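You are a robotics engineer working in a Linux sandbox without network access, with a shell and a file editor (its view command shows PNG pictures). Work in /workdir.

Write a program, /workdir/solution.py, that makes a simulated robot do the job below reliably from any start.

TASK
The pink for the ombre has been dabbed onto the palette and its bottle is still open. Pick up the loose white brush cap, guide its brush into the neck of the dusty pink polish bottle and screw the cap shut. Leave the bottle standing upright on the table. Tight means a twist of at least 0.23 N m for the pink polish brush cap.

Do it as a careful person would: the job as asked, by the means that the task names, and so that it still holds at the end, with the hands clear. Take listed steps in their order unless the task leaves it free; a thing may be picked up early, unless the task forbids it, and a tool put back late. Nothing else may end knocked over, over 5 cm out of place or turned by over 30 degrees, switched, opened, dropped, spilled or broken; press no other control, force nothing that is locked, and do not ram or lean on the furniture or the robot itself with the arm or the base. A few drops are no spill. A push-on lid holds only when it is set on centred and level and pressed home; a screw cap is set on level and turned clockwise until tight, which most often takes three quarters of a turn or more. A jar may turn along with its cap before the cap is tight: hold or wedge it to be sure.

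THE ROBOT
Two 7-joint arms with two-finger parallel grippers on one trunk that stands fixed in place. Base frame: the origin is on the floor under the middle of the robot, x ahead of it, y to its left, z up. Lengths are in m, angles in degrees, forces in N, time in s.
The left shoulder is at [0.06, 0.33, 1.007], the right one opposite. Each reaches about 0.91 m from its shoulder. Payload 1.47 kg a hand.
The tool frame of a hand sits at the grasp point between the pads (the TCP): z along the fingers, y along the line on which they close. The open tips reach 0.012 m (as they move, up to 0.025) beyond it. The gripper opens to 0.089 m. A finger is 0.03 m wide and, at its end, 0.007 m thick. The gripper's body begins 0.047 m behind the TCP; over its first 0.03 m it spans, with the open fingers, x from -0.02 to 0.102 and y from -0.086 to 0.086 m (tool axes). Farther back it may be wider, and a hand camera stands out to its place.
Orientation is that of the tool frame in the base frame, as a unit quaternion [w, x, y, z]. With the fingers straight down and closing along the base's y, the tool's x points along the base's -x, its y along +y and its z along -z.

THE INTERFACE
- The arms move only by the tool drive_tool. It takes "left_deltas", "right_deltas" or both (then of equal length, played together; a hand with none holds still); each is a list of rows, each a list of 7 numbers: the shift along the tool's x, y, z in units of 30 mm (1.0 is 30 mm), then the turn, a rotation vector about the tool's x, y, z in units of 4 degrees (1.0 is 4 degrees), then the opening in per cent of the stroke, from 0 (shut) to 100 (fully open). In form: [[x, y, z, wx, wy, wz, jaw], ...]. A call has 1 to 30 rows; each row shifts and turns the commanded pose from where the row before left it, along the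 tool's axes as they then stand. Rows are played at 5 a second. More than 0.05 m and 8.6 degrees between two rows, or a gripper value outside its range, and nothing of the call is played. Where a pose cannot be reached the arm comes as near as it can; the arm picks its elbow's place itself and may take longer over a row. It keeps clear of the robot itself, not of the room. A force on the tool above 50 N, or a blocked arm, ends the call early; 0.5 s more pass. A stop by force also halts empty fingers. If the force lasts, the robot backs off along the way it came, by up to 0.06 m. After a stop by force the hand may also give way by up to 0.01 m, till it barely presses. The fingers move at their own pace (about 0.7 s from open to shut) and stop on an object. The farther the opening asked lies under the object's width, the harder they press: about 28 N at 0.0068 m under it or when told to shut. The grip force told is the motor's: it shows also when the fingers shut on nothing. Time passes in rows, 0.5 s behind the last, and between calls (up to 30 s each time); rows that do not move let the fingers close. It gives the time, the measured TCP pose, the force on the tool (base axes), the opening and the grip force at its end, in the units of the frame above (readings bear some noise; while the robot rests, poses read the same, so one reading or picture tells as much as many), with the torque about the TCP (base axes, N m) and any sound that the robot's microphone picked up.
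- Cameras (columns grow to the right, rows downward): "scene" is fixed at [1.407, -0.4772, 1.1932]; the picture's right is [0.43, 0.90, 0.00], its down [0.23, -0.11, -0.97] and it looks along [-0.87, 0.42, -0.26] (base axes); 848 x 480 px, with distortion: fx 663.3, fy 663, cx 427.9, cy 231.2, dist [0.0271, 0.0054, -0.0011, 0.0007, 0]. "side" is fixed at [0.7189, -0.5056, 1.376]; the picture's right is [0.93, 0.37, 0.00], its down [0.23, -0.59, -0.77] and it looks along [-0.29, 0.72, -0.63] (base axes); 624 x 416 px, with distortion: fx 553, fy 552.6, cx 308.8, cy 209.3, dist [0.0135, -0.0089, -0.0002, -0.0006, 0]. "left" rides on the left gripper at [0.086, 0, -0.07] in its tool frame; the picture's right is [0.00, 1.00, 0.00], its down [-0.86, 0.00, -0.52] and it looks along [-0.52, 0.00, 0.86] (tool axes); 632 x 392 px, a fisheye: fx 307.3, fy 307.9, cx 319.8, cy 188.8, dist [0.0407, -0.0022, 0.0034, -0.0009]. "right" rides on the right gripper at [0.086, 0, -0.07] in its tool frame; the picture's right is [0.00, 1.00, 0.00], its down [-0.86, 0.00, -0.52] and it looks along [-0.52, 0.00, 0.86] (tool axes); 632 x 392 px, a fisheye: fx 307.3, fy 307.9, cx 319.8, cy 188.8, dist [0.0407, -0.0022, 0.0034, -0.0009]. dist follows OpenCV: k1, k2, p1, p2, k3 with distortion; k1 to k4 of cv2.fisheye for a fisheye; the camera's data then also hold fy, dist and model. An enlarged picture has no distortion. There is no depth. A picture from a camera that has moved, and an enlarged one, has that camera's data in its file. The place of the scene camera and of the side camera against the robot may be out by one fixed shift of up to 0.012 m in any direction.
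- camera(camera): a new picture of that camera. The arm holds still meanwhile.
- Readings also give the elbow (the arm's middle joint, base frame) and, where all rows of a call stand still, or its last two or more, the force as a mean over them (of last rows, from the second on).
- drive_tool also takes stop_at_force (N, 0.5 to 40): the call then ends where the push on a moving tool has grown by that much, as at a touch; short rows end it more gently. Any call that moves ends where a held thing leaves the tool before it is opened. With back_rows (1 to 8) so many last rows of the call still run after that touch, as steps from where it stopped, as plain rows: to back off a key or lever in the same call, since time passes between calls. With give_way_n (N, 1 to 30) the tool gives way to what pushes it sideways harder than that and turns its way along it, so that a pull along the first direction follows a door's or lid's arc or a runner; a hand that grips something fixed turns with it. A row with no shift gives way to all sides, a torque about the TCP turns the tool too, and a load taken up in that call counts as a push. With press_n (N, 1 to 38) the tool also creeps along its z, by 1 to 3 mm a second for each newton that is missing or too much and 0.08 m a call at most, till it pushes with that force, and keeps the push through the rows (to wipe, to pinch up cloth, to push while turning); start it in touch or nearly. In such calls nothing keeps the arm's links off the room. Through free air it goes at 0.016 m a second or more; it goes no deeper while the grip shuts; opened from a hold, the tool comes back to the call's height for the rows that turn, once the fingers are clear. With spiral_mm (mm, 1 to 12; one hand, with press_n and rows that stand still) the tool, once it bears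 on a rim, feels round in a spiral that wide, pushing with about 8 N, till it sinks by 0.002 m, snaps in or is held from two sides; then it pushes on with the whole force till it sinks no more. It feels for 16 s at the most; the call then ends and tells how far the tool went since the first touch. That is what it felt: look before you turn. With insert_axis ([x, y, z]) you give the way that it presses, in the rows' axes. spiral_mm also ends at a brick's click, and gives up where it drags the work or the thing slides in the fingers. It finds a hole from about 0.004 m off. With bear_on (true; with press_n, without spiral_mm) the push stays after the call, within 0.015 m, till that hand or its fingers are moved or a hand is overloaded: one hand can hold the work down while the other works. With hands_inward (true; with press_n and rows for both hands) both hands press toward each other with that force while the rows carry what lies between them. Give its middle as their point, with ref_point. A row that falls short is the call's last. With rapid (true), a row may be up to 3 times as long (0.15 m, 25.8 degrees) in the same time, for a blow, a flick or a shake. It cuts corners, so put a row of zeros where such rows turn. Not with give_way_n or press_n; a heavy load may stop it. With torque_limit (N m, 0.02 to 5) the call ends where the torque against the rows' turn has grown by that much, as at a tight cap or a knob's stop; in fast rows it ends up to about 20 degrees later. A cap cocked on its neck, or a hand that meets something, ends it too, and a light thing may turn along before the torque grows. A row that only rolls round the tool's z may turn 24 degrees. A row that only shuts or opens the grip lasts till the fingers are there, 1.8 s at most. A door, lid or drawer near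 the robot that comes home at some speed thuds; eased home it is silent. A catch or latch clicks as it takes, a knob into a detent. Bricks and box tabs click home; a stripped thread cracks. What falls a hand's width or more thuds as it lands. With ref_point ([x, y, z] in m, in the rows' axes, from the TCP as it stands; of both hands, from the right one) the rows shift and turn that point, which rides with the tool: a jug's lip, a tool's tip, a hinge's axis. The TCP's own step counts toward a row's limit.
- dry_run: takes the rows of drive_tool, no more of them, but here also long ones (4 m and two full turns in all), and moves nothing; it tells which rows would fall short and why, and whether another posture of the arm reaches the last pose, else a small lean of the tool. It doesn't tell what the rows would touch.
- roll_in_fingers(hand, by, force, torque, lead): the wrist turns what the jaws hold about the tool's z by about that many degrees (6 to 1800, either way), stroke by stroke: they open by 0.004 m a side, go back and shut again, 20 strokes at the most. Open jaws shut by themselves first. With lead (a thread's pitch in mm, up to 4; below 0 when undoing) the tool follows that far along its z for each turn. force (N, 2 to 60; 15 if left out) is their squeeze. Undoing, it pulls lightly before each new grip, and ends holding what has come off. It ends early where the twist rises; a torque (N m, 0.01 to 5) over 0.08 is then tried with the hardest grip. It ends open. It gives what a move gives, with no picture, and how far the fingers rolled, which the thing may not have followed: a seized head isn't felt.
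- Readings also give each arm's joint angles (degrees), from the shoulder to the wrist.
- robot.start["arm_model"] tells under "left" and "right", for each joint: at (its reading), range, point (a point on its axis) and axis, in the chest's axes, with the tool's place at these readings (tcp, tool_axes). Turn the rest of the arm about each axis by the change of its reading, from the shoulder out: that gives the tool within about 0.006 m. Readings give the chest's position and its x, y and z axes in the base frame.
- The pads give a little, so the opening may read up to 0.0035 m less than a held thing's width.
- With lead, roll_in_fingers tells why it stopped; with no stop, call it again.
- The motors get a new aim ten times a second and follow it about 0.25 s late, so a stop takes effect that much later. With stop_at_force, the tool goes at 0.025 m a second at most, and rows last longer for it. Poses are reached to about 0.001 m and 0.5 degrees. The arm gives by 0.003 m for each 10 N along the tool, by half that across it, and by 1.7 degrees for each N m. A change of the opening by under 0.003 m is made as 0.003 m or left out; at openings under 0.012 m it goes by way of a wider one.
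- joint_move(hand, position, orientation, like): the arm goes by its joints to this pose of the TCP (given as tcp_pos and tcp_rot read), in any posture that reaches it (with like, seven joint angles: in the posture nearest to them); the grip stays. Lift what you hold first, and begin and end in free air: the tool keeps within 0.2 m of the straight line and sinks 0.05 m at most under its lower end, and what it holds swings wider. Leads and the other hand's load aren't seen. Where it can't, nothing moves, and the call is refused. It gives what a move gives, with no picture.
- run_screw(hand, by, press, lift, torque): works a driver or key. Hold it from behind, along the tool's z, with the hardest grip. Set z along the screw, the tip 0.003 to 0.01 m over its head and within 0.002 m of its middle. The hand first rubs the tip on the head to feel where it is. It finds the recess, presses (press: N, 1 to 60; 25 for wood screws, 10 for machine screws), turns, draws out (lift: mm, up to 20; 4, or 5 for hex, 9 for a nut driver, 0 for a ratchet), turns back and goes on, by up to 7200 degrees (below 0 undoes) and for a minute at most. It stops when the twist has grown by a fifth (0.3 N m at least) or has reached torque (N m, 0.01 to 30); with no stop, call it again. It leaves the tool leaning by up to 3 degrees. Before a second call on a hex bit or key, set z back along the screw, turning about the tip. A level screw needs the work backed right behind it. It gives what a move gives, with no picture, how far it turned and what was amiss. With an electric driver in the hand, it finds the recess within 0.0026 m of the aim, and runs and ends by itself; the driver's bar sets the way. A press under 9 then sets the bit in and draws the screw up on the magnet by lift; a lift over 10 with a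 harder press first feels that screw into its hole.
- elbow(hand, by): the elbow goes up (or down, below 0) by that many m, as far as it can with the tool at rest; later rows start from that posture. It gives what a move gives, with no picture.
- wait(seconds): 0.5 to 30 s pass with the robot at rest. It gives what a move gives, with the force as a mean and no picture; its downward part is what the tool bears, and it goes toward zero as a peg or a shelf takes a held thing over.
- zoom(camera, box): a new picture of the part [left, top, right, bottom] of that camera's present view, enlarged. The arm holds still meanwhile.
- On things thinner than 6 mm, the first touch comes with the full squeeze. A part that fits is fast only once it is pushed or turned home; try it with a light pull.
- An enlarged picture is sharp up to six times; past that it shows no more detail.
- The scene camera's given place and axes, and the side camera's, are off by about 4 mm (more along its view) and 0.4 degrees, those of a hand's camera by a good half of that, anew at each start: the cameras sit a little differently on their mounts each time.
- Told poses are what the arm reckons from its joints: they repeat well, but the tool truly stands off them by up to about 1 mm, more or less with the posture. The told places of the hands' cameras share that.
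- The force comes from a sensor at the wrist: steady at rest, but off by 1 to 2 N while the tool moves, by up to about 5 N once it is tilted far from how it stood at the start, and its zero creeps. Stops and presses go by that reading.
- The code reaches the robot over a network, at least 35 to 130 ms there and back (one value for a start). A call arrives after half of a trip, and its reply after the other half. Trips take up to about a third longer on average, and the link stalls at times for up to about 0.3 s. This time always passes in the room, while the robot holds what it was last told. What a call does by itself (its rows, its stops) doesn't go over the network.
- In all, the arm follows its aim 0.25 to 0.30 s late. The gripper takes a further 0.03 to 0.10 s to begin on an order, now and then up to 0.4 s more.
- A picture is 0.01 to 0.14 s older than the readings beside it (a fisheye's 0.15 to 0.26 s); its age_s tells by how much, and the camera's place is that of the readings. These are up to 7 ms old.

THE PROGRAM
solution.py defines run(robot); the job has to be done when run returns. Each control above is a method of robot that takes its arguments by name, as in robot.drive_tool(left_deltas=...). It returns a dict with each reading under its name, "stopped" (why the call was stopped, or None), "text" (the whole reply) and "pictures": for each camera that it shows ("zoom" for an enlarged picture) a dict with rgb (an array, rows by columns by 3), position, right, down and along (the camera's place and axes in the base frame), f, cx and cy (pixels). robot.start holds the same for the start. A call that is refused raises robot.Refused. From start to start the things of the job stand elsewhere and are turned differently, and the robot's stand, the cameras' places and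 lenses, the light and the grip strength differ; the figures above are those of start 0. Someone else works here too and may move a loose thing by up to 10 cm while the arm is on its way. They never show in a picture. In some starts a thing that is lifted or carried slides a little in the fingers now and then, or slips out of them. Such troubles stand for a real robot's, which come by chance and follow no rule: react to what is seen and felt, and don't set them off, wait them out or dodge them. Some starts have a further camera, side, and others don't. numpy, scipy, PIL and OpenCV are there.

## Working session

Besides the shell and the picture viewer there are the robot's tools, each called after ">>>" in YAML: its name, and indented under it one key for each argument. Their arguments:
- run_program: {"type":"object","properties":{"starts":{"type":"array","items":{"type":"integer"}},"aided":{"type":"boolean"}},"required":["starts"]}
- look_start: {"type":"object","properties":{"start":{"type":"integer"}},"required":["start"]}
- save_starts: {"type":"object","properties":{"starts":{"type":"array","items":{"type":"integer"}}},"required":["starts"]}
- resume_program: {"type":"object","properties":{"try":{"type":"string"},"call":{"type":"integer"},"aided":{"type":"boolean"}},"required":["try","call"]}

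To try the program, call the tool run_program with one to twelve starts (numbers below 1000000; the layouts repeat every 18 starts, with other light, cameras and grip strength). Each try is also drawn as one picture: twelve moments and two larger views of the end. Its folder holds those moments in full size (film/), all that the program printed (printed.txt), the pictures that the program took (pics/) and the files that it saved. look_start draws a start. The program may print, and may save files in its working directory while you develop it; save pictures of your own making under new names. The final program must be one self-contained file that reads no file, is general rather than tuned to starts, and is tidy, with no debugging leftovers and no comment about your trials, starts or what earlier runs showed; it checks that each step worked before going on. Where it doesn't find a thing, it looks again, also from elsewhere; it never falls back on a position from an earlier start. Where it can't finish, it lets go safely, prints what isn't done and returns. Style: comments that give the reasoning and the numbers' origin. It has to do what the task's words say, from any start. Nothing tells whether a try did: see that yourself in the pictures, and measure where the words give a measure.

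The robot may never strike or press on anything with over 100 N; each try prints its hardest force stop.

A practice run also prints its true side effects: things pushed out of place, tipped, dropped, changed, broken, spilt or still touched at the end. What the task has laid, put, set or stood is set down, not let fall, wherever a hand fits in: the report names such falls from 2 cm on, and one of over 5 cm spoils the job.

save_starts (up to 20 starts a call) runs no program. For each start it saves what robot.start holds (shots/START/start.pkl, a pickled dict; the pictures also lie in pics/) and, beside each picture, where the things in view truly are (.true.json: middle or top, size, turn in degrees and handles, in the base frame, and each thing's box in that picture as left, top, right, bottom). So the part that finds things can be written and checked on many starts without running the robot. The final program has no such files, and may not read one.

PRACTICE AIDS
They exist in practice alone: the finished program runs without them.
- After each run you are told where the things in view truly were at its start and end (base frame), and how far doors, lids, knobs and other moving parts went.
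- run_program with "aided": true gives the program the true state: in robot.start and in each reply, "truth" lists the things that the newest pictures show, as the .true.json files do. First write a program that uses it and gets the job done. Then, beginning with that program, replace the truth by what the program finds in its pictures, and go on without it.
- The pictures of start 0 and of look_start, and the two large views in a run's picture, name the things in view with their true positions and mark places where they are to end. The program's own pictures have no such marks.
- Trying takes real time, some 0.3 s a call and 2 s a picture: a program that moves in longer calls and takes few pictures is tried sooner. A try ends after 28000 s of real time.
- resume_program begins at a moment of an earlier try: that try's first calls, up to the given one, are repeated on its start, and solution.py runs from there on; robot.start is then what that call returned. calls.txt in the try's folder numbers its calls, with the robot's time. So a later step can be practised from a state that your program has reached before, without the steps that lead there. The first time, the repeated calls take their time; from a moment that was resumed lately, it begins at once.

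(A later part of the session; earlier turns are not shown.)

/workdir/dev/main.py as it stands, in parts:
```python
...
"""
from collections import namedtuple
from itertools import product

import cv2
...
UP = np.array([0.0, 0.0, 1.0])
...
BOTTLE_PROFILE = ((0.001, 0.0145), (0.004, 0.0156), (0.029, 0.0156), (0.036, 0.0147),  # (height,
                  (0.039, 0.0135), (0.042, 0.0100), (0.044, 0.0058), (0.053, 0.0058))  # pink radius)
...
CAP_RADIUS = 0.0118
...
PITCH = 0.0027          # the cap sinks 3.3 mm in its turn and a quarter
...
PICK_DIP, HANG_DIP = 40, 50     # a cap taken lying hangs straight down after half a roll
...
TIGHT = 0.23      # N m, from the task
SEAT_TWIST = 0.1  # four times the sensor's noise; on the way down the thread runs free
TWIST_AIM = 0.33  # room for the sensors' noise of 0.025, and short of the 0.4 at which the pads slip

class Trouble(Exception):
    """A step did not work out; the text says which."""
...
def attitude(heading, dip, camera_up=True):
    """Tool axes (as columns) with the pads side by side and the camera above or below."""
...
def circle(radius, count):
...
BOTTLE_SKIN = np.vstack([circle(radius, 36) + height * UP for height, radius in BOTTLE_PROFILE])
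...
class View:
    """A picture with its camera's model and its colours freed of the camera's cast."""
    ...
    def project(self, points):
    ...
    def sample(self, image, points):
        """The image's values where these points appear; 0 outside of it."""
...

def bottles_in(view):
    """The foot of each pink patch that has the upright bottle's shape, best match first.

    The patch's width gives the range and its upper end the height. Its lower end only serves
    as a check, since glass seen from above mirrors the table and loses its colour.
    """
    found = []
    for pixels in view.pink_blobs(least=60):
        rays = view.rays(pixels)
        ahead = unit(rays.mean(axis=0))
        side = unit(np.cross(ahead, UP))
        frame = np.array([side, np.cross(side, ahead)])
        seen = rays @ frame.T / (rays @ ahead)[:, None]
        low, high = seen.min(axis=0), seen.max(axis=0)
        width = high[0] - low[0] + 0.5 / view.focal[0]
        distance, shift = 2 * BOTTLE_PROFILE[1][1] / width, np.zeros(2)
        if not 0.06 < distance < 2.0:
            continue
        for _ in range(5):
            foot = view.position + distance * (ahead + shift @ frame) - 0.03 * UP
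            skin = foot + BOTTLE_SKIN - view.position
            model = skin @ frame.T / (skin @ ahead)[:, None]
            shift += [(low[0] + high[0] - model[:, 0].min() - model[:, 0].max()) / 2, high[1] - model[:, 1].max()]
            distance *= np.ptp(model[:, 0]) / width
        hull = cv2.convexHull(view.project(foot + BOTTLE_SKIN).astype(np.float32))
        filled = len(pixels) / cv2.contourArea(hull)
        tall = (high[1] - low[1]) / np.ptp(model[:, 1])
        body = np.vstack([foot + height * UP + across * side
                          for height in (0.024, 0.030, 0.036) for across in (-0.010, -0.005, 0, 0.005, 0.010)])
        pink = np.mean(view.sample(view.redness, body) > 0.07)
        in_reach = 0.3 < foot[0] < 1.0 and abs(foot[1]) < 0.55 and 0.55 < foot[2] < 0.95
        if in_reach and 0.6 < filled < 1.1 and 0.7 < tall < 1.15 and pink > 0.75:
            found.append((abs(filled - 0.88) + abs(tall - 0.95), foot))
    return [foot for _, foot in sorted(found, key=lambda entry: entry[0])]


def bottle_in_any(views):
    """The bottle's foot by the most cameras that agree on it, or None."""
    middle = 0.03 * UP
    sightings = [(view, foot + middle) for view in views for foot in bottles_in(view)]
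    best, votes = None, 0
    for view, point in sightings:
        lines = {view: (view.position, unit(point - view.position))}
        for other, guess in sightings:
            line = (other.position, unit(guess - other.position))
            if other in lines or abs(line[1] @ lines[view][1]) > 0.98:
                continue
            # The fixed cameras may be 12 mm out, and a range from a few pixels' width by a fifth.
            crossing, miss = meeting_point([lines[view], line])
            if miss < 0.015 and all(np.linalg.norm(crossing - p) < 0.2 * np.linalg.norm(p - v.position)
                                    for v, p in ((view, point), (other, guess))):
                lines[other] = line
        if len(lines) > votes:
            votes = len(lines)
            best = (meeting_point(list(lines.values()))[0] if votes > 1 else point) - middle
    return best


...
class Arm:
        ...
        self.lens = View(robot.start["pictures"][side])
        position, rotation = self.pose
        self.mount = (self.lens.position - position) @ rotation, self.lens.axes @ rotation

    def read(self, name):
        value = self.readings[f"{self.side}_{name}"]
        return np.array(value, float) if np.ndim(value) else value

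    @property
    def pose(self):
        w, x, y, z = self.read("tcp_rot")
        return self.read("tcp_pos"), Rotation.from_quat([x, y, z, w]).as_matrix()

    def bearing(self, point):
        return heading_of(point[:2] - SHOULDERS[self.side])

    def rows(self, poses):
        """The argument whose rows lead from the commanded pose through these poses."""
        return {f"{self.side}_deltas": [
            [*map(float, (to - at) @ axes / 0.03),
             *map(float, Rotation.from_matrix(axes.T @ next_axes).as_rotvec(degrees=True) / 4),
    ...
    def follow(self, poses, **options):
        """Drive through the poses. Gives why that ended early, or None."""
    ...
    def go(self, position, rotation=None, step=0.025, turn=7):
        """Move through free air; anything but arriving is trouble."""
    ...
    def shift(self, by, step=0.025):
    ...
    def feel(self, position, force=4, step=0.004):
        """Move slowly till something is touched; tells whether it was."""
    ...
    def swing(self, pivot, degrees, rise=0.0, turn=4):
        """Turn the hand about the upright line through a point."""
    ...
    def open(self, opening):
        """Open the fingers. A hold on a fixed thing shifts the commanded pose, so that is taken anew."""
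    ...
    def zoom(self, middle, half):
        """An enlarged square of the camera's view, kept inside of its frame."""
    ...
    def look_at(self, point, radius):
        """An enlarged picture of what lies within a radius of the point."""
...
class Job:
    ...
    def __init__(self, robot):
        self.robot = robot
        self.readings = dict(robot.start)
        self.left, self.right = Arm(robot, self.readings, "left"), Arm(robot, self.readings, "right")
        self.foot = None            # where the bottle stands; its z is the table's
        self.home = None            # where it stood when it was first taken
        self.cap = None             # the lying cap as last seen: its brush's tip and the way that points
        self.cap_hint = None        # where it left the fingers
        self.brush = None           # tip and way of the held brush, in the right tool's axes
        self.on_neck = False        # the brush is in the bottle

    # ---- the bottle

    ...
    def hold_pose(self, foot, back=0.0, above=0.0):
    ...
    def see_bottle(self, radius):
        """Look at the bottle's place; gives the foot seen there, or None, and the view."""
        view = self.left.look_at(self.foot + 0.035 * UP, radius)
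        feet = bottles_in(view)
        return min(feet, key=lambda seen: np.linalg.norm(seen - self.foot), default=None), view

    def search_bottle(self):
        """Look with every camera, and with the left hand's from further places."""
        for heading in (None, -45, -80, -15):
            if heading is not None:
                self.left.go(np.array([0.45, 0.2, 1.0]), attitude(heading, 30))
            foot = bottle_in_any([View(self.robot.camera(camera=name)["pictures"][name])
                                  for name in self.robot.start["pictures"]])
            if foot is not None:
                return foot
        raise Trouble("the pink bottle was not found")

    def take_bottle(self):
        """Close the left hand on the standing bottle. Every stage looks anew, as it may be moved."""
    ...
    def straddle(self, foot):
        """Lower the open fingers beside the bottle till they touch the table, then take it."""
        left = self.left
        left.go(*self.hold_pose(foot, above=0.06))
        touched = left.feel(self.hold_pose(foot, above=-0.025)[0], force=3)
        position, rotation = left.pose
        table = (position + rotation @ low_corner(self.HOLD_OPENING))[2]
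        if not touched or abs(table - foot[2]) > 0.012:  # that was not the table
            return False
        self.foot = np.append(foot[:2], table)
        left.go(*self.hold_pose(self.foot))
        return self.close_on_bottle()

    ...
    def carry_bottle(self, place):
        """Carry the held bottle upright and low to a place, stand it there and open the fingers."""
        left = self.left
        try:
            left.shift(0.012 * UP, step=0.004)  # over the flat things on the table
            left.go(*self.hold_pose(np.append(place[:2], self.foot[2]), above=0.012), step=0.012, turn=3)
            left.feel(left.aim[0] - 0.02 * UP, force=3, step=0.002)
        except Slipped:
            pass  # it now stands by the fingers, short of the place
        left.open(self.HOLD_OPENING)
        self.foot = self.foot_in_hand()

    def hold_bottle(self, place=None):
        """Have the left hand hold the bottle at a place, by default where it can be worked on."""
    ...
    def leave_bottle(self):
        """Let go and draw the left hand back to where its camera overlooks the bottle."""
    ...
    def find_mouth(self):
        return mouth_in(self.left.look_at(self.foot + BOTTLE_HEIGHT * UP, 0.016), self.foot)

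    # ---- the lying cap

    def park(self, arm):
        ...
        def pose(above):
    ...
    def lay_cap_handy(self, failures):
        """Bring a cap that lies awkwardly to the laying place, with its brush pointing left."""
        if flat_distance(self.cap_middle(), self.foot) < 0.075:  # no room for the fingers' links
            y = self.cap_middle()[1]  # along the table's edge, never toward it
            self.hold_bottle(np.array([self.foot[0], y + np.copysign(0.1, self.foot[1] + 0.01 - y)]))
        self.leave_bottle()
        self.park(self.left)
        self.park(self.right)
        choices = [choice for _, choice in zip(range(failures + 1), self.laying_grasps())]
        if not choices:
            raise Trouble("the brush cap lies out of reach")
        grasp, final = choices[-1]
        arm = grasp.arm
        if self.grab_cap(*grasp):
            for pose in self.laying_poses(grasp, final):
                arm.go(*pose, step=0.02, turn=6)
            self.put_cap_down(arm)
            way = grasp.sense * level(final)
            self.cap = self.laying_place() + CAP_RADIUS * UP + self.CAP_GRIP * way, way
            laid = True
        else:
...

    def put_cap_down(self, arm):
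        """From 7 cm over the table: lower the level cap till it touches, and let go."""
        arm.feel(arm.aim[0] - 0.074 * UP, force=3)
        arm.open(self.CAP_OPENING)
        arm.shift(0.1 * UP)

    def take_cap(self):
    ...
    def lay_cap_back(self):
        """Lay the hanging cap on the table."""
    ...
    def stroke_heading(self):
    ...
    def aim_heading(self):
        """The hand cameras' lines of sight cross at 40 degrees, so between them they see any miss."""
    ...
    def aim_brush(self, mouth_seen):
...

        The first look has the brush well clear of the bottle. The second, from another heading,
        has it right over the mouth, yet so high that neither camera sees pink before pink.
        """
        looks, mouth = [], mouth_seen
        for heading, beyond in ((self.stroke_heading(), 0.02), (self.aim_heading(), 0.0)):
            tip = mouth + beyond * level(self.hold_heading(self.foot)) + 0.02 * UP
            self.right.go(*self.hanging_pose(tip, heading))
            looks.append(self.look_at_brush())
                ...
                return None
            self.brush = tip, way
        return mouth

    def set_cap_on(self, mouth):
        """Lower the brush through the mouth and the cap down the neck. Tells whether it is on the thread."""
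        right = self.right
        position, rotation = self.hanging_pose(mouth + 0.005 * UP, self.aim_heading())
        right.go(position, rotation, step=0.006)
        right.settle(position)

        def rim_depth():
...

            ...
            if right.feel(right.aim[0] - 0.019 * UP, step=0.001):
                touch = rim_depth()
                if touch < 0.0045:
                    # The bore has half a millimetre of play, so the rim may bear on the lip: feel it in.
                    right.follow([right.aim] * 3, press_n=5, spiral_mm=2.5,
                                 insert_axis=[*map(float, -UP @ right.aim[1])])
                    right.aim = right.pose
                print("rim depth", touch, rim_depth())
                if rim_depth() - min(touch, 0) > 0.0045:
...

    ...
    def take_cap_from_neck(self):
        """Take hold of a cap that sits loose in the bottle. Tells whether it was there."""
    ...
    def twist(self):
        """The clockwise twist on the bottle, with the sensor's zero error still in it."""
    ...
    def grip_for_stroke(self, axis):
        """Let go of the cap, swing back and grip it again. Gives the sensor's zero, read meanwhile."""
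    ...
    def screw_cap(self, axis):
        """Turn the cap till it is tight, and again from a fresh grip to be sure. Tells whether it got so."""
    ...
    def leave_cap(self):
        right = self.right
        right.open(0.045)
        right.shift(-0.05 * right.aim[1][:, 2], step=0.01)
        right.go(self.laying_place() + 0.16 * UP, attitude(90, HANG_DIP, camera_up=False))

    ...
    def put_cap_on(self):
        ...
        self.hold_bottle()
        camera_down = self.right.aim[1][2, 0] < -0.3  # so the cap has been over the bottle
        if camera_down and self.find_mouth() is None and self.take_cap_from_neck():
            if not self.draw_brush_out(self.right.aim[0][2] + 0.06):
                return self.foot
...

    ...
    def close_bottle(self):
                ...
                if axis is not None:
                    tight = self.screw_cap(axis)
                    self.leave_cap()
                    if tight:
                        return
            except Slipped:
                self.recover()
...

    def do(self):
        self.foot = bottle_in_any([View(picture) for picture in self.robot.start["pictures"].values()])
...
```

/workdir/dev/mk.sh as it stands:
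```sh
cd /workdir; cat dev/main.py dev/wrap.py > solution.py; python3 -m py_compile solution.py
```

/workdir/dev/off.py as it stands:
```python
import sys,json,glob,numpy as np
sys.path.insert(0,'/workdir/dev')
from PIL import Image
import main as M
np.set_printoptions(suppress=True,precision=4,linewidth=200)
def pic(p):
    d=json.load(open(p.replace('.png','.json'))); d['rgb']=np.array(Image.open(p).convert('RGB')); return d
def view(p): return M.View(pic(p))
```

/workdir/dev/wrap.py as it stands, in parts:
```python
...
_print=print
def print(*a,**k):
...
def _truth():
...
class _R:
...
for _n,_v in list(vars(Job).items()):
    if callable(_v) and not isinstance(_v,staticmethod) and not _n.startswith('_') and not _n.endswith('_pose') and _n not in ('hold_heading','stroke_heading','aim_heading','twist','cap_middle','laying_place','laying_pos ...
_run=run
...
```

```bash
cd /workdir; grep -A12 "^> set_cap_on" runs/018_start6/dev.log | cut -c1-200; grep -A40 "^> screw_cap" runs/018_start6/dev.log | grep "#" | cut -c1-130; for s in 0 1 3 4 5 6; do grep "zoom right" runs/018_start$s/dev.log | tail -1; grep "zoom left" runs/018_start$s/dev.log | tail -1; done; grep -n "drive_tool" runs/018_start1/calls.txt | tail -3
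```

```text
> set_cap_on [0.627  0.0405 0.8159]
  #42 t=57.0 right n=3 p=[0.6234, 0.0207, 0.8835] F=[-0.8, 0.3, -0.9] w=0.0237 g=27.8 q=[ 49  37 -34  96  77  58  73]
  #43 t=57.8 right n=1 p=[0.6253, 0.0205, 0.8838] F=[-1.1, 0.0, -1.2] w=0.0237 g=27.6 q=[ 49  37 -34  95  77  58  73]
  #44 t=60.4 right n=10 p=[0.6246, 0.0204, 0.8473] F=[-0.8, 0.0, -0.9] w=0.0237 g=28.1 q=[ 49  41 -34  95  81  58  69]
  #45 t=61.3 right n=1 p=[0.6245, 0.0205, 0.8475] F=[-0.7, -0.1, -1.0] w=0.0237 g=28.2 q=[ 49  41 -34  95  81  58  69]
  #46 t=62.1 right n=1 p=[0.6259, 0.0207, 0.8474] F=[-0.8, 0.1, -1.0] w=0.0237 g=27.4 q=[ 49  41 -34  95  81  58  69]
  #47 t=62.9 right n=1 p=[0.6259, 0.0208, 0.8477] F=[-0.9, 0.2, -1.0] w=0.0237 g=28.0 q=[ 49  41 -34  95  81  58  69]
  #48 t=65.9 right n=20 p=[0.6257, 0.0202, 0.8398] F=[-0.8, 0.0, -0.2] w=0.0237 g=27.9 q=[ 48  42 -33  95  82  57  68] stopped in row 12 (right hand): the force on the tool changed by as much as was a
PRINT rim depth 0.004585364456857401 0.004585364456857401
< set_cap_on True foot [0.629  0.0388 0.7603]
< insert_brush [0.627  0.0405 0.8159] foot [0.629  0.0388 0.7603]
< put_cap_on [0.627  0.0405 0.8159] foot [0.629  0.0388 0.7603]
> screw_cap [0.627  0.0405 0.8159]
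  #49 t=66.9 right n=1 p=[0.6258, 0.0203, 0.8398] F=[-0.7, 0.0, -1.3] w=0.0357 g=0.1 q=[ 48  42 -33  95  81  58  68]
  #50 t=67.7 right n=1 p=[0.6258, 0.0203, 0.8398] F=[-0.8, 0.0, -1.3] w=0.0357 g=0.1 q=[ 48  42 -33  95  81  58  68]
  #51 t=69.2 right n=4 p=[0.6356, 0.0218, 0.8399] F=[-1.7, 0.8, -1.8] w=0.0357 g=0.0 q=[ 33  58 -29  62  67  85  61]
  #52 t=70.0 right n=1 p=[0.6355, 0.0223, 0.8398] F=[-1.7, 1.0, -1.7] w=0.0357 g=0.1 q=[ 34  58 -29  62  67  85  61]
  #53 t=71.2 right n=3 p=[0.6321, 0.0297, 0.8407] F=[-1.5, 0.6, -1.6] w=0.0357 g=0.2 q=[ 36  57 -30  63  65  83  60]
  #54 t=72.4 right n=1 p=[0.6321, 0.0296, 0.8407] F=[-1.5, 0.8, -1.8] w=0.0237 g=28.0 q=[ 36  57 -30  63  65  83  60]
  #55 t=73.4 right n=2 p=[0.6321, 0.0296, 0.8407] F=[-1.4, 0.7, -1.7] w=0.0237 g=27.6 q=[ 36  57 -30  63  65  83  60]
  #56 t=74.6 right n=3 p=[0.6307, 0.029, 0.8402] F=[-1.3, 0.2, -1.5] w=0.0237 g=27.7 q=[ 42  51 -33  77  70  73  64]
  #57 t=75.8 right n=3 p=[0.6281, 0.0284, 0.8404] F=[-1.2, 0.2, -1.1] w=0.0237 g=27.9 q=[ 47  45 -34  88  75  63  68]
  #58 t=77.1 right n=3 p=[0.6257, 0.029, 0.8403] F=[-0.6, 0.1, -1.1] w=0.0237 g=28.4 q=[ 52  41 -34  95  80  52  74]
  #59 t=78.3 right n=3 p=[0.6235, 0.0296, 0.8406] F=[-0.7, 0.0, 0.1] w=0.0237 g=27.9 q=[ 56  38 -34 101  85  41  79]
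  #60 t=79.7 right n=1 p=[0.6234, 0.0295, 0.8406] F=[-0.1, -0.2, -0.5] w=0.036 g=0.0 q=[ 57  39 -34 101  84  41  80]
  #61 t=80.5 right n=1 p=[0.6234, 0.0295, 0.8406] F=[-0.2, -0.3, -0.6] w=0.036 g=0.1 q=[ 57  39 -34 101  84  41  80]
  #62 t=82.3 right n=6 p=[0.6328, 0.0299, 0.8401] F=[-1.3, 0.9, -1.6] w=0.036 g=0.1 q=[ 36  57 -30  63  65  83  60]
  #63 t=83.2 right n=1 p=[0.633, 0.0302, 0.84] F=[-1.5, 0.6, -1.8] w=0.036 g=0.1 q=[ 36  57 -30  63  65  83  61]
  #64 t=84.0 right n=1 p=[0.6318, 0.0298, 0.8404] F=[-1.6, 0.9, -1.7] w=0.036 g=0.0 q=[ 36  57 -29  63  65  84  60]
  #65 t=85.2 right n=1 p=[0.6321, 0.0298, 0.8405] F=[-0.8, 1.2, -1.4] w=0.0243 g=27.8 q=[ 36  57 -29  63  65  84  60]
  #66 t=86.2 right n=2 p=[0.632, 0.0298, 0.8404] F=[-0.3, 1.5, -1.4] w=0.0243 g=28.1 q=[ 36  57 -29  63  65  84  60]
  #67 t=87.4 right n=3 p=[0.6298, 0.0288, 0.8401] F=[-0.5, 1.5, -1.7] w=0.0243 g=27.7 q=[ 42  51 -33  77  70  74  64]
  #68 t=88.6 right n=3 p=[0.6275, 0.0284, 0.8399] F=[0.9, 2.4, -1.2] w=0.0243 g=27.6 q=[ 47  45 -34  88  75  63  68]
  #69 t=89.8 right n=3 p=[0.6253, 0.0285, 0.8403] F=[1.2, 2.1, -0.9] w=0.0243 g=27.6 q=[ 52  41 -34  96  80  52  74]
  #70 t=91.1 right n=3 p=[0.6227, 0.0291, 0.8403] F=[1.9, 2.0, -0.8] w=0.0243 g=27.7 q=[ 56  38 -34 101  85  41  79]
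  #34 zoom right bottle=[0.559, 0.1, 0.788] yaw 26.0 tilt 1 cap=[0.559, 0.106, 0.866] yaw 86.0 tilt 7
  #170 zoom left bottle=[0.56, 0.1, 0.787] yaw 27.0 tilt 0 cap=[0.56, 0.1, 0.803] yaw 7.0 tilt 0
  #41 zoom right bottle=[0.63, 0.039, 0.788] yaw 88.0 tilt 0 cap=[0.626, 0.037, 0.869] yaw 83.0 tilt 2
  #192 zoom left bottle=[0.673, 0.065, 0.787] yaw 82.0 tilt 0 cap=[0.673, 0.065, 0.803] yaw -6.0 tilt 0
  #41 zoom right bottle=[0.63, 0.042, 0.788] yaw -107.0 tilt 0 cap=[0.631, 0.042, 0.871] yaw 82.0 tilt 2
  #185 zoom left bottle=[0.696, 0.075, 0.787] yaw -106.0 tilt 0 cap=[0.696, 0.075, 0.803] yaw 1.0 tilt 0
  #32 zoom right bottle=[0.586, 0.058, 0.788] yaw 162.0 tilt 0 cap=[0.585, 0.054, 0.867] yaw 82.0 tilt 1
  #166 zoom left bottle=[0.586, 0.058, 0.787] yaw 161.0 tilt 0 cap=[0.586, 0.058, 0.803] yaw 0.0 tilt 0
  #32 zoom right bottle=[0.542, 0.08, 0.788] yaw 144.0 tilt 0 cap=[0.541, 0.081, 0.87] yaw 82.0 tilt 2
  #170 zoom left bottle=[0.542, 0.081, 0.787] yaw 142.0 tilt 0 cap=[0.542, 0.081, 0.803] yaw -1.0 tilt 0
  #41 zoom right bottle=[0.628, 0.041, 0.788] yaw -119.0 tilt 0 cap=[0.625, 0.041, 0.869] yaw 84.0 tilt 4
  #202 zoom left bottle=[0.77, 0.19, 0.787] yaw -101.0 tilt 0 cap=[0.77, 0.19, 0.803] yaw -86.0 tilt 0
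191:191 217.3 s drive_tool
192:192 219.1 s drive_tool
193:193 221.3 s drive_tool
```

```bash
cd /workdir; grep -A10 "^> set_cap_on" runs/018_start1/dev.log | cut -c1-120; grep -B3 "^> leave_cap" runs/018_start1/dev.log | cut -c1-120; grep -c dry_run runs/018_start1/calls.txt; sed -n 44,56p runs/018_start1/calls.txt; grep -n "19[0-9]\.. s" runs/018_start1/calls.txt
```

```text
> set_cap_on [0.6307 0.0401 0.814 ]
  #42 t=54.3 right n=3 p=[0.6256, 0.0206, 0.8812] F=[0.0, -0.4, 0.1] w=0.0236 g=27.7 q=[ 55  40 -43  95  82  61  72]
  #43 t=55.1 right n=1 p=[0.6261, 0.0203, 0.8808] F=[0.0, 0.0, 0.0] w=0.0236 g=28.2 q=[ 55  40 -43  95  82  61  72]
  #44 t=55.9 right n=1 p=[0.6267, 0.0194, 0.8807] F=[0.0, -0.1, 0.0] w=0.0236 g=28.3 q=[ 55  40 -43  95  82  61  72]
  #45 t=56.7 right n=1 p=[0.6267, 0.0195, 0.8807] F=[-0.5, 0.1, 0.2] w=0.0236 g=27.8 q=[ 55  40 -43  95  82  61  72]
  #46 t=59.3 right n=10 p=[0.6272, 0.02, 0.8437] F=[0.0, 0.0, 0.2] w=0.0236 g=27.4 q=[ 53  43 -40  95  85  60  68]
  #47 t=62.8 right n=20 p=[0.6277, 0.0201, 0.8348] F=[0.1, 0.0, 0.7] w=0.0236 g=27.9 q=[ 53  44 -39  95  85  59  68] sto
PRINT rim depth 0.006342958114950316 0.006342958114950316
< set_cap_on True foot [0.6307 0.0394 0.7596]
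< insert_brush [0.6307 0.0401 0.814 ] foot [0.6307 0.0394 0.7596]
< put_cap_on [0.6307 0.0401 0.814 ] foot [0.6307 0.0394 0.7596]
< stroke (12, np.float64(0.43266513772527887), True) foot [0.6307 0.0394 0.7596]
PRINT total 468 0.43266513772527887 2
< screw_cap True foot [0.6307 0.0394 0.7596]
> leave_cap
2
44 54.3 s drive_tool
45 55.1 s drive_tool
46 55.9 s drive_tool
47 56.7 s drive_tool
48 59.3 s drive_tool
49 62.8 s drive_tool
50 63.8 s drive_tool
51 64.6 s drive_tool
52 66.2 s drive_tool
53 67.0 s drive_tool
54 68.0 s drive_tool
55 69.2 s drive_tool
56 70.3 s drive_tool
168:168 190.7 s drive_tool
169:169 191.5 s drive_tool
170:170 193.3 s drive_tool
171:171 194.1 s drive_tool
172:172 195.5 s drive_tool
173:173 196.3 s drive_tool
174:174 197.2 s drive_tool
175:175 198.2 s drive_tool
176:176 199.2 s drive_tool
```

```bash
cd /workdir; grep -B6 "^< screw_cap" runs/018_start1/dev.log | grep "#" | cut -c1-60; cat > dev/h.py <<'EOF'

def resumed(robot,foot,left=True,right=True):
    r=_R(robot)
    robot.start["pictures"]={k:robot.camera(camera=k)["pictures"][k] for k in ("left","right")}
    job=Job(r); job.foot=job.home=np.array(foot)
    for arm,h in ((job.left,left),(job.right,right)):
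        if h: arm.opening=0.0; arm.holding=True
    def look(n):
        job.left.look_at(job.foot+0.05*UP,0.05); _print(n,_truth(),job.right.pose[0],job.right.read("ft_force"),job.left.pose[0],job.left.read("ft_force"))
    return job,look
EOF
cat > dev/t2.py <<'EOF'
def run(robot):
    job,look=resumed(robot,[0.6307,0.0394,0.7596]); R=job.right
    look('engaged')
    _print(R.follow([R.aim]*3,press_n=5,spiral_mm=2.5,insert_axis=[*map(float,-UP@R.aim[1])]), job.readings['text'][-300:])
    R.aim=R.pose
    look('spiralled')
    axis=np.array([0.6307,0.0401,0.814])
    for k in range(12):
        zero=job.grip_for_stroke(axis); tw=[]
        for step in ([48] if k<8 else [12]*4 if k==8 else [4]*12):
            R.swing(axis,-step,rise=-PITCH*step/360); tw.append(round(float(job.twist()-zero),2))
            extra=[l for l in job.readings['text'].split('\n') if not l.startswith(('left','right','chest','t:'))]
            if extra: _print(extra)
        _print(k,tw)
        if k>=8: look('stroke')
EOF
cat dev/main.py dev/wrap.py dev/h.py dev/t2.py > solution.py
```

```text
  #177 t=201.6 right n=1 p=[0.6334, 0.0292, 0.8397] F=[-3.3,
  #178 t=202.4 right n=1 p=[0.6324, 0.0289, 0.8395] F=[-2.9,
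```

>>> resume_program:
  try: "018_start1"
  call: 49
  aided: true

```text
start 1: the program ran to its end; ended at 230 s after 141 calls; force stops 0; side effects: pink polish is still touched; pink polish/cap is still touched; picture: runs/019_start1/film.png
truly, at the start (base frame, m): pink polish bottle middle [0.674, 0.062, 0.787], turned 91.0 degrees; pink polish brush cap middle [0.71, -0.165, 0.772], turned 90.0 degrees; ombre sponge middle [0.77, -0.175, 0.768]; red nail tip middle [0.775, 0.244, 0.79], turned -170.0 degrees; tip stand middle [0.78, 0.245, 0.775], turned -170.0 degrees; acrylic palette middle [0.8, -0.046, 0.764], turned -82.0 degrees; dotting tool middle [0.722, 0.39, 0.764], turned 179.0 degrees
truly, at the end (base frame, m): pink polish bottle middle [0.626, 0.038, 0.788], turned 66.0 degrees; pink polish brush cap middle [0.627, 0.037, 0.803], turned -29.0 degrees; acrylic palette middle [0.8, -0.046, 0.764], turned -82.0 degrees; red nail tip middle [0.775, 0.244, 0.79], turned -170.0 degrees; tip stand middle [0.78, 0.245, 0.775], turned -170.0 degrees; ombre sponge middle [0.77, -0.175, 0.768]; bare nail tip middle [0.844, 0.25, 0.79], turned 175.0 degrees; tip stand middle [0.85, 0.25, 0.775], turned 175.0 degrees; bare nail tip middle [0.962, 0.051, 0.801], turned -177.0 degrees; bare nail tip middle [0.962, 0.017, 0.801], turned 175.0 degrees; bare nail tip middle [0.962, 0.085, 0.801], turned -179.0 degrees; tip stand middle [0.968, 0.051, 0.785], turned -177.0 degrees; tip stand middle [0.968, 0.017, 0.785], turned 175.0 degrees; tip stand middle [0.968, 0.085, 0.785], turned -179.0 degrees; stand rail middle [0.968, 0.085, 0.765], turned -90.0 degrees; bare nail tip middle [0.962, 0.119, 0.801], turned 178.0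 degrees
truly, parts that move: filter drawer slides from 0 (shut) to 132 (open) mm: -0 at the start, -0 to -0 on the way, -0 at the end; collector switch slides from 0 (shut) to 16 (open) mm: 0 at the start, 0 to 0 on the way, 0 at the end
engaged bottle=[0.63, 0.038, 0.788] yaw 88.0 tilt 1 cap=[0.63, 0.038, 0.806] yaw 83.0 tilt 1 [0.6277 0.0203 0.8349] [0.1 0.  0.7] [0.6241 0.0494 0.7863] [ 0.5 -0.7 -0.1]
None 84.0, 56.3, 67.5]
right_elbow: [0.2299, -0.172, 1.1938]
right joints allow a turn about the tool's z of: [100.0, -240.0]
the right tool went since the first touch: [-0.0007, 0.0007, -0.0001]
chest position: [-0.0001, -0.0, 1.007]
chest axes: [[1.0, 0.0, 0.0002], [0.0, 1.0, 0.0], [-0.0002, 0.0, 1.0]]
spiralled bottle=[0.63, 0.039, 0.788] yaw 88.0 tilt 0 cap=[0.63, 0.039, 0.806] yaw 82.0 tilt 1 [0.6269 0.0209 0.8345] [ 0.1 -2.3  6.8] [0.6238 0.05   0.7863] [-1.1 -0.3  0.1]
0 [0.09]
1 [0.03]
2 [0.02]
3 [0.01]
4 [0.01]
5 [0.01]
6 [0.03]
7 [-0.02]
8 [0.02, 0.03, 0.04, 0.2]
stroke bottle=[0.63, 0.038, 0.788] yaw 88.0 tilt 1 cap=[0.63, 0.038, 0.803] yaw 12.0 tilt 1 [0.6263 0.028  0.8393] [-2.3 -1.4  0.2] [0.6243 0.0494 0.7862] [4.  0.6 0.2]
9 [0.21, 0.31, 0.35, 0.33, 0.31, 0.29, 0.2, 0.32, 0.14, 0.19, 0.37, 0.4]
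stroke bottle=[0.628, 0.039, 0.788] yaw 70.0 tilt 2 cap=[0.628, 0.039, 0.803] yaw -20.0 tilt 2 [0.6252 0.0299 0.8396] [-3.   1.3  0.8] [0.6244 0.0469 0.7864] [ 4.2 -1.8  0.1]
10 [0.34, 0.29, 0.24, 0.33, 0.42, 0.45, 0.44, 0.58, 0.49, 0.45, 0.39, 0.36]
stroke bottle=[0.628, 0.041, 0.788] yaw 67.0 tilt 2 cap=[0.628, 0.04, 0.803] yaw -28.0 tilt 2 [0.6249 0.0301 0.8395] [-3.6  1.8  1.5] [0.6244 0.0474 0.7864] [ 4.5 -2.2  0.1]
11 [0.49, 0.47, 0.46, 0.47, 0.27, 0.38, 0.52, 0.56, 0.49, 0.45, 0.41, 0.37]
stroke bottle=[0.626, 0.038, 0.788] yaw 66.0 tilt 3 cap=[0.627, 0.037, 0.803] yaw -29.0 tilt 3 [0.6248 0.031  0.8395] [-0.3  3.7 -0.1] [0.6229 0.0449 0.7864] [ 2.  -4.7  0.2]
```

```bash
cd /workdir
python3 - <<'EOF'
s=open('/workdir/dev/main.py').read()
def rep(a,b,n=1):
    global s
    assert s.count(a)==n,(a,s.count(a))
    s=s.replace(a,b)

# capped bottle model
rep("def bottles_in(view):","def bottles_in(view, capped=False):")
rep('''        distance, shift = 2 * BOTTLE_PROFILE[1][1] / width, np.zeros(2)
        if not 0.06 < distance < 2.0:
            continue
''','''        distance, shift = 2 * BOTTLE_PROFILE[1][1] / width, np.zeros(2)
        if not 0.06 < distance < 2.0:
            continue
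        shape, front = BOTTLE_SKIN, np.cross(side, UP)
        if capped:  # the cap hides the neck and what lies behind it
            shape = shape[(shape[:, 2] < 0.043) & ((shape @ front > 0) | (np.abs(shape @ side) > CAP_RADIUS))]
''')
rep("skin = foot + BOTTLE_SKIN - view.position","skin = foot + shape - view.position")
rep("view.project(foot + BOTTLE_SKIN)","view.project(foot + shape)")
rep("body = np.vstack([foot + height * UP + across * side\n","body = np.vstack([foot + height * UP + across * side + (0.01 * front if capped else 0)\n")
rep("def bottle_in_any(views):","def bottle_in_any(views, capped=False):")
rep("for foot in bottles_in(view)]","for foot in bottles_in(view, capped)]")
rep("feet = bottles_in(view)","feet = bottles_in(view, self.capped)")
rep("for name in self.robot.start[\"pictures\"]])","for name in self.robot.start[\"pictures\"]], self.capped)")
rep('''        self.on_neck = False        # the brush is in the bottle
''','''        self.on_neck = False        # the brush is in the bottle
        self.capped = False         # the cap is on and tight
''')
rep("above=-0.025)[0], force=3)","above=-0.025)[0])")
rep("left.feel(left.aim[0] - 0.02 * UP, force=3, step=0.002)","left.feel(left.aim[0] - 0.02 * UP, step=0.002)")

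rep('''    def put_cap_down(self, arm):
        """From 7 cm over the table: lower the level cap till it touches, and let go."""
        arm.feel(arm.aim[0] - 0.074 * UP, force=3)
        arm.open(self.CAP_OPENING)
        arm.shift(0.1 * UP)
''','''    def set_down(self, arm):
        """Lower what a hand holds till it touches, let go and raise the hand."""
        for _ in range(2):  # the force reads a little off in motion, so the first stop may be false
            if arm.pose[0][2] > self.foot[2] + 0.032:  # at rest, any grasp has the TCP under that
                arm.feel(np.append(arm.aim[0][:2], self.foot[2] + 0.02))
        arm.open(arm.read("gripper_width") + 0.0125)
        arm.shift(0.1 * UP)
''')
s=s.replace("put_cap_down","set_down")

rep('''        The first look has the brush well clear of the bottle. The second, from another heading,
        has it right over the mouth, yet so high that neither camera sees pink before pink.
        """
        looks, mouth = [], mouth_seen
        for heading, beyond in ((self.stroke_heading(), 0.02), (self.aim_heading(), 0.0)):
''','''        The first look has the brush well clear of the bottle. The second, from another heading,
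        shows how the cameras sit. The last has it right over the mouth, where that matters
        least, yet so high that neither camera sees pink before pink.
        """
        looks, mouth = [], mouth_seen
        for heading, beyond in ((self.aim_heading(), 0.02), (self.stroke_heading(), 0.02), (self.aim_heading(), 0)):
''')
rep('''            self.brush = tip, way
        return mouth
''','''            self.brush = tip, way
            if self.brush_askew():
                return None
        return mouth

    def brush_askew(self):
        """The hand makes up for a lean in its fingers, but at 15 degrees its camera would near the table."""
        return -UP @ attitude(0, HANG_DIP, camera_up=False) @ self.brush[1] < np.cos(np.radians(13))
''')
rep('''                touch = rim_depth()
                if touch < 0.0045:
                    # The bore has half a millimetre of play, so the rim may bear on the lip: feel it in.
                    right.follow([right.aim] * 3, press_n=5, spiral_mm=2.5,
                                 insert_axis=[*map(float, -UP @ right.aim[1])])
                    right.aim = right.pose
''','''                touch = rim_depth()
                # The bore has half a millimetre of play, so the rim may bear on the lip: feel it in.
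                right.follow([right.aim] * 3, press_n=5, spiral_mm=2.5, insert_axis=[*map(float, -UP @ right.aim[1])])
                right.aim = right.pose
''')
rep('''                return mouth
        self.lay_cap_back()''','''                return mouth
            if self.brush_askew():
                break
        self.lay_cap_back()''')
rep("TWIST_AIM = 0.33  # room for the sensors' noise of 0.025, and short of the 0.4 at which the pads slip",
    "TWIST_AIM = 0.30  # three times that noise over TIGHT; from about 0.35 on the bottle turns in the pads")
rep("SEAT_TWIST = 0.1  # four times the sensor's noise; on the way down the thread runs free",
    "SEAT_TWIST = 0.1  # four times the sensor's noise of 0.025; down to its seat the cap runs free")
rep('''        camera_down = self.right.aim[1][2, 0] < -0.3  # so the cap has been over the bottle
        if camera_down and self.find_mouth() is None and self.take_cap_from_neck():
''','''        if self.right.camera_down and self.find_mouth() is None and self.take_cap_from_neck():
''')
rep('''    def bearing(self, point):''','''    @property
    def camera_down(self):
        return self.aim[1][2, 0] < -0.3

    def bearing(self, point):''')
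a=s.index("    def do(self):")
s=s[:a]+'''    def stands_capped(self):
        """Tells whether the left camera sees the bottle upright at its place, and no pink of its neck."""
        seen, view = self.see_bottle(0.06)
        if seen is None or np.linalg.norm(seen - self.foot) > 0.03:
            return False
        return view.sample(view.redness, self.foot + 0.052 * UP + circle(0.004, 8)).max() < 0.05

    def do(self):
        self.foot = bottle_in_any([View(picture) for picture in self.robot.start["pictures"].values()])
        self.take_bottle()
        home = self.foot
        self.close_bottle()
        self.hold_bottle(home)
        self.leave_bottle()
        if not self.stands_capped():
            self.foot = self.search_bottle()  # only an upright bottle is found
            self.left.go(*self.hold_pose(self.foot, back=0.16, above=0.16))
            if not self.stands_capped():
                raise Trouble("the closed bottle was not seen standing on the table")

    def let_go(self):
        """After trouble: set down whatever is held and draw the hands back, each step as far as it goes."""
        quietly = suppress(Trouble, self.robot.Refused)
        with quietly:
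            if self.on_neck:
                self.leave_cap()
            elif self.right.holding and self.right.camera_down:
                self.lay_cap_back()
        for arm in (self.right, self.left):
            with quietly:
                if arm.holding:
                    self.set_down(arm)
            with quietly:
                if self.foot is not None and arm.pose[0][2] < self.foot[2] + 0.1:
                    arm.open(max(arm.opening, self.CAP_OPENING))
                    arm.shift(0.1 * UP)


def run(robot):
    job = Job(robot)
    try:
        job.do()
    except (Trouble, robot.Refused) as trouble:
        job.let_go()
        print("Not done:", trouble)
    else:
        print("Done: the cap is tight and the bottle stands upright.")
'''
rep('''                    if tight:
                        return
''','''                    if self.capped:
                        return
''')
rep("tight = self.screw_cap(axis)","self.capped = self.screw_cap(axis)")
rep('''        self.home = None            # where it stood when it was first taken
''','')
rep('''        right.open(0.045)
        right.shift(''','''        right.open(0.045)
        self.on_neck = False
        right.shift(''')
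rep("        self.on_neck = False        # the brush is in the bottle","        self.on_neck = False        # the right hand is at the cap, whose brush is in the bottle")
rep("from collections import namedtuple\n","from collections import namedtuple\nfrom contextlib import suppress\n")
open('/workdir/dev/main.py','w').write(s)
EOF
sed -i "s/'aim_heading','twist',/'aim_heading','twist','brush_askew',/" dev/wrap.py; sh dev/mk.sh
cat > /tmp/cap.py <<'EOF'
exec(open('/workdir/dev/off.py').read())
import re
for run in sorted(glob.glob('/workdir/runs/01[58]_*')):
    p=sorted(glob.glob(run+'/pics/*zoom.png'))[-1]; v=view(p)
    t=np.array(eval(re.findall(r'bottle=(\[.*?\])',open(run+'/dev.log').read())[-1])); t[2]=0.76
    f=M.bottles_in(v,True)
    print(run[14:],[np.round((x-t)*1000,1) for x in f],v.sample(v.redness,t+0.052*M.UP+M.circle(0.004,8)).max())
EOF
python3 /tmp/cap.py
```

```text
015_start0 [array([ 2.4, -6.8, -7.4])] -0.0047723
015_start13 [array([ 10.6,  -6.7, -16.8])] -0.0040310957
015_start17 [array([  3.6,  -8.5, -12.4])] -0.0029393304
015_start2 [array([ 3. , -8.4, -7.1])] -0.0091892
018_start0 [array([-0. , -7.2, -7.6])] -0.0049838577
018_start1 [array([-3.7,  6. ,  6.4])] -0.005435575
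018_start3 [array([  9. ,  -6.7, -14.1])] -0.00541675
018_start4 [array([ 1.4, -3.7, -6.9])] -0.002799755
018_start5 [array([ 0.7, -3.9, -6.2])] -0.005664635
018_start6 [array([  7. ,  -8.9, -14.8])] -0.0047588455
```

```bash
cd /workdir; sed -i 's/if seen is None or np.linalg.norm(seen - self.foot) > 0.03:/if seen is None or np.linalg.norm(seen - self.foot) > 0.04:/' dev/main.py; sh dev/mk.sh; grep -c "> 0.04:" dev/main.py
```

```text
1
```

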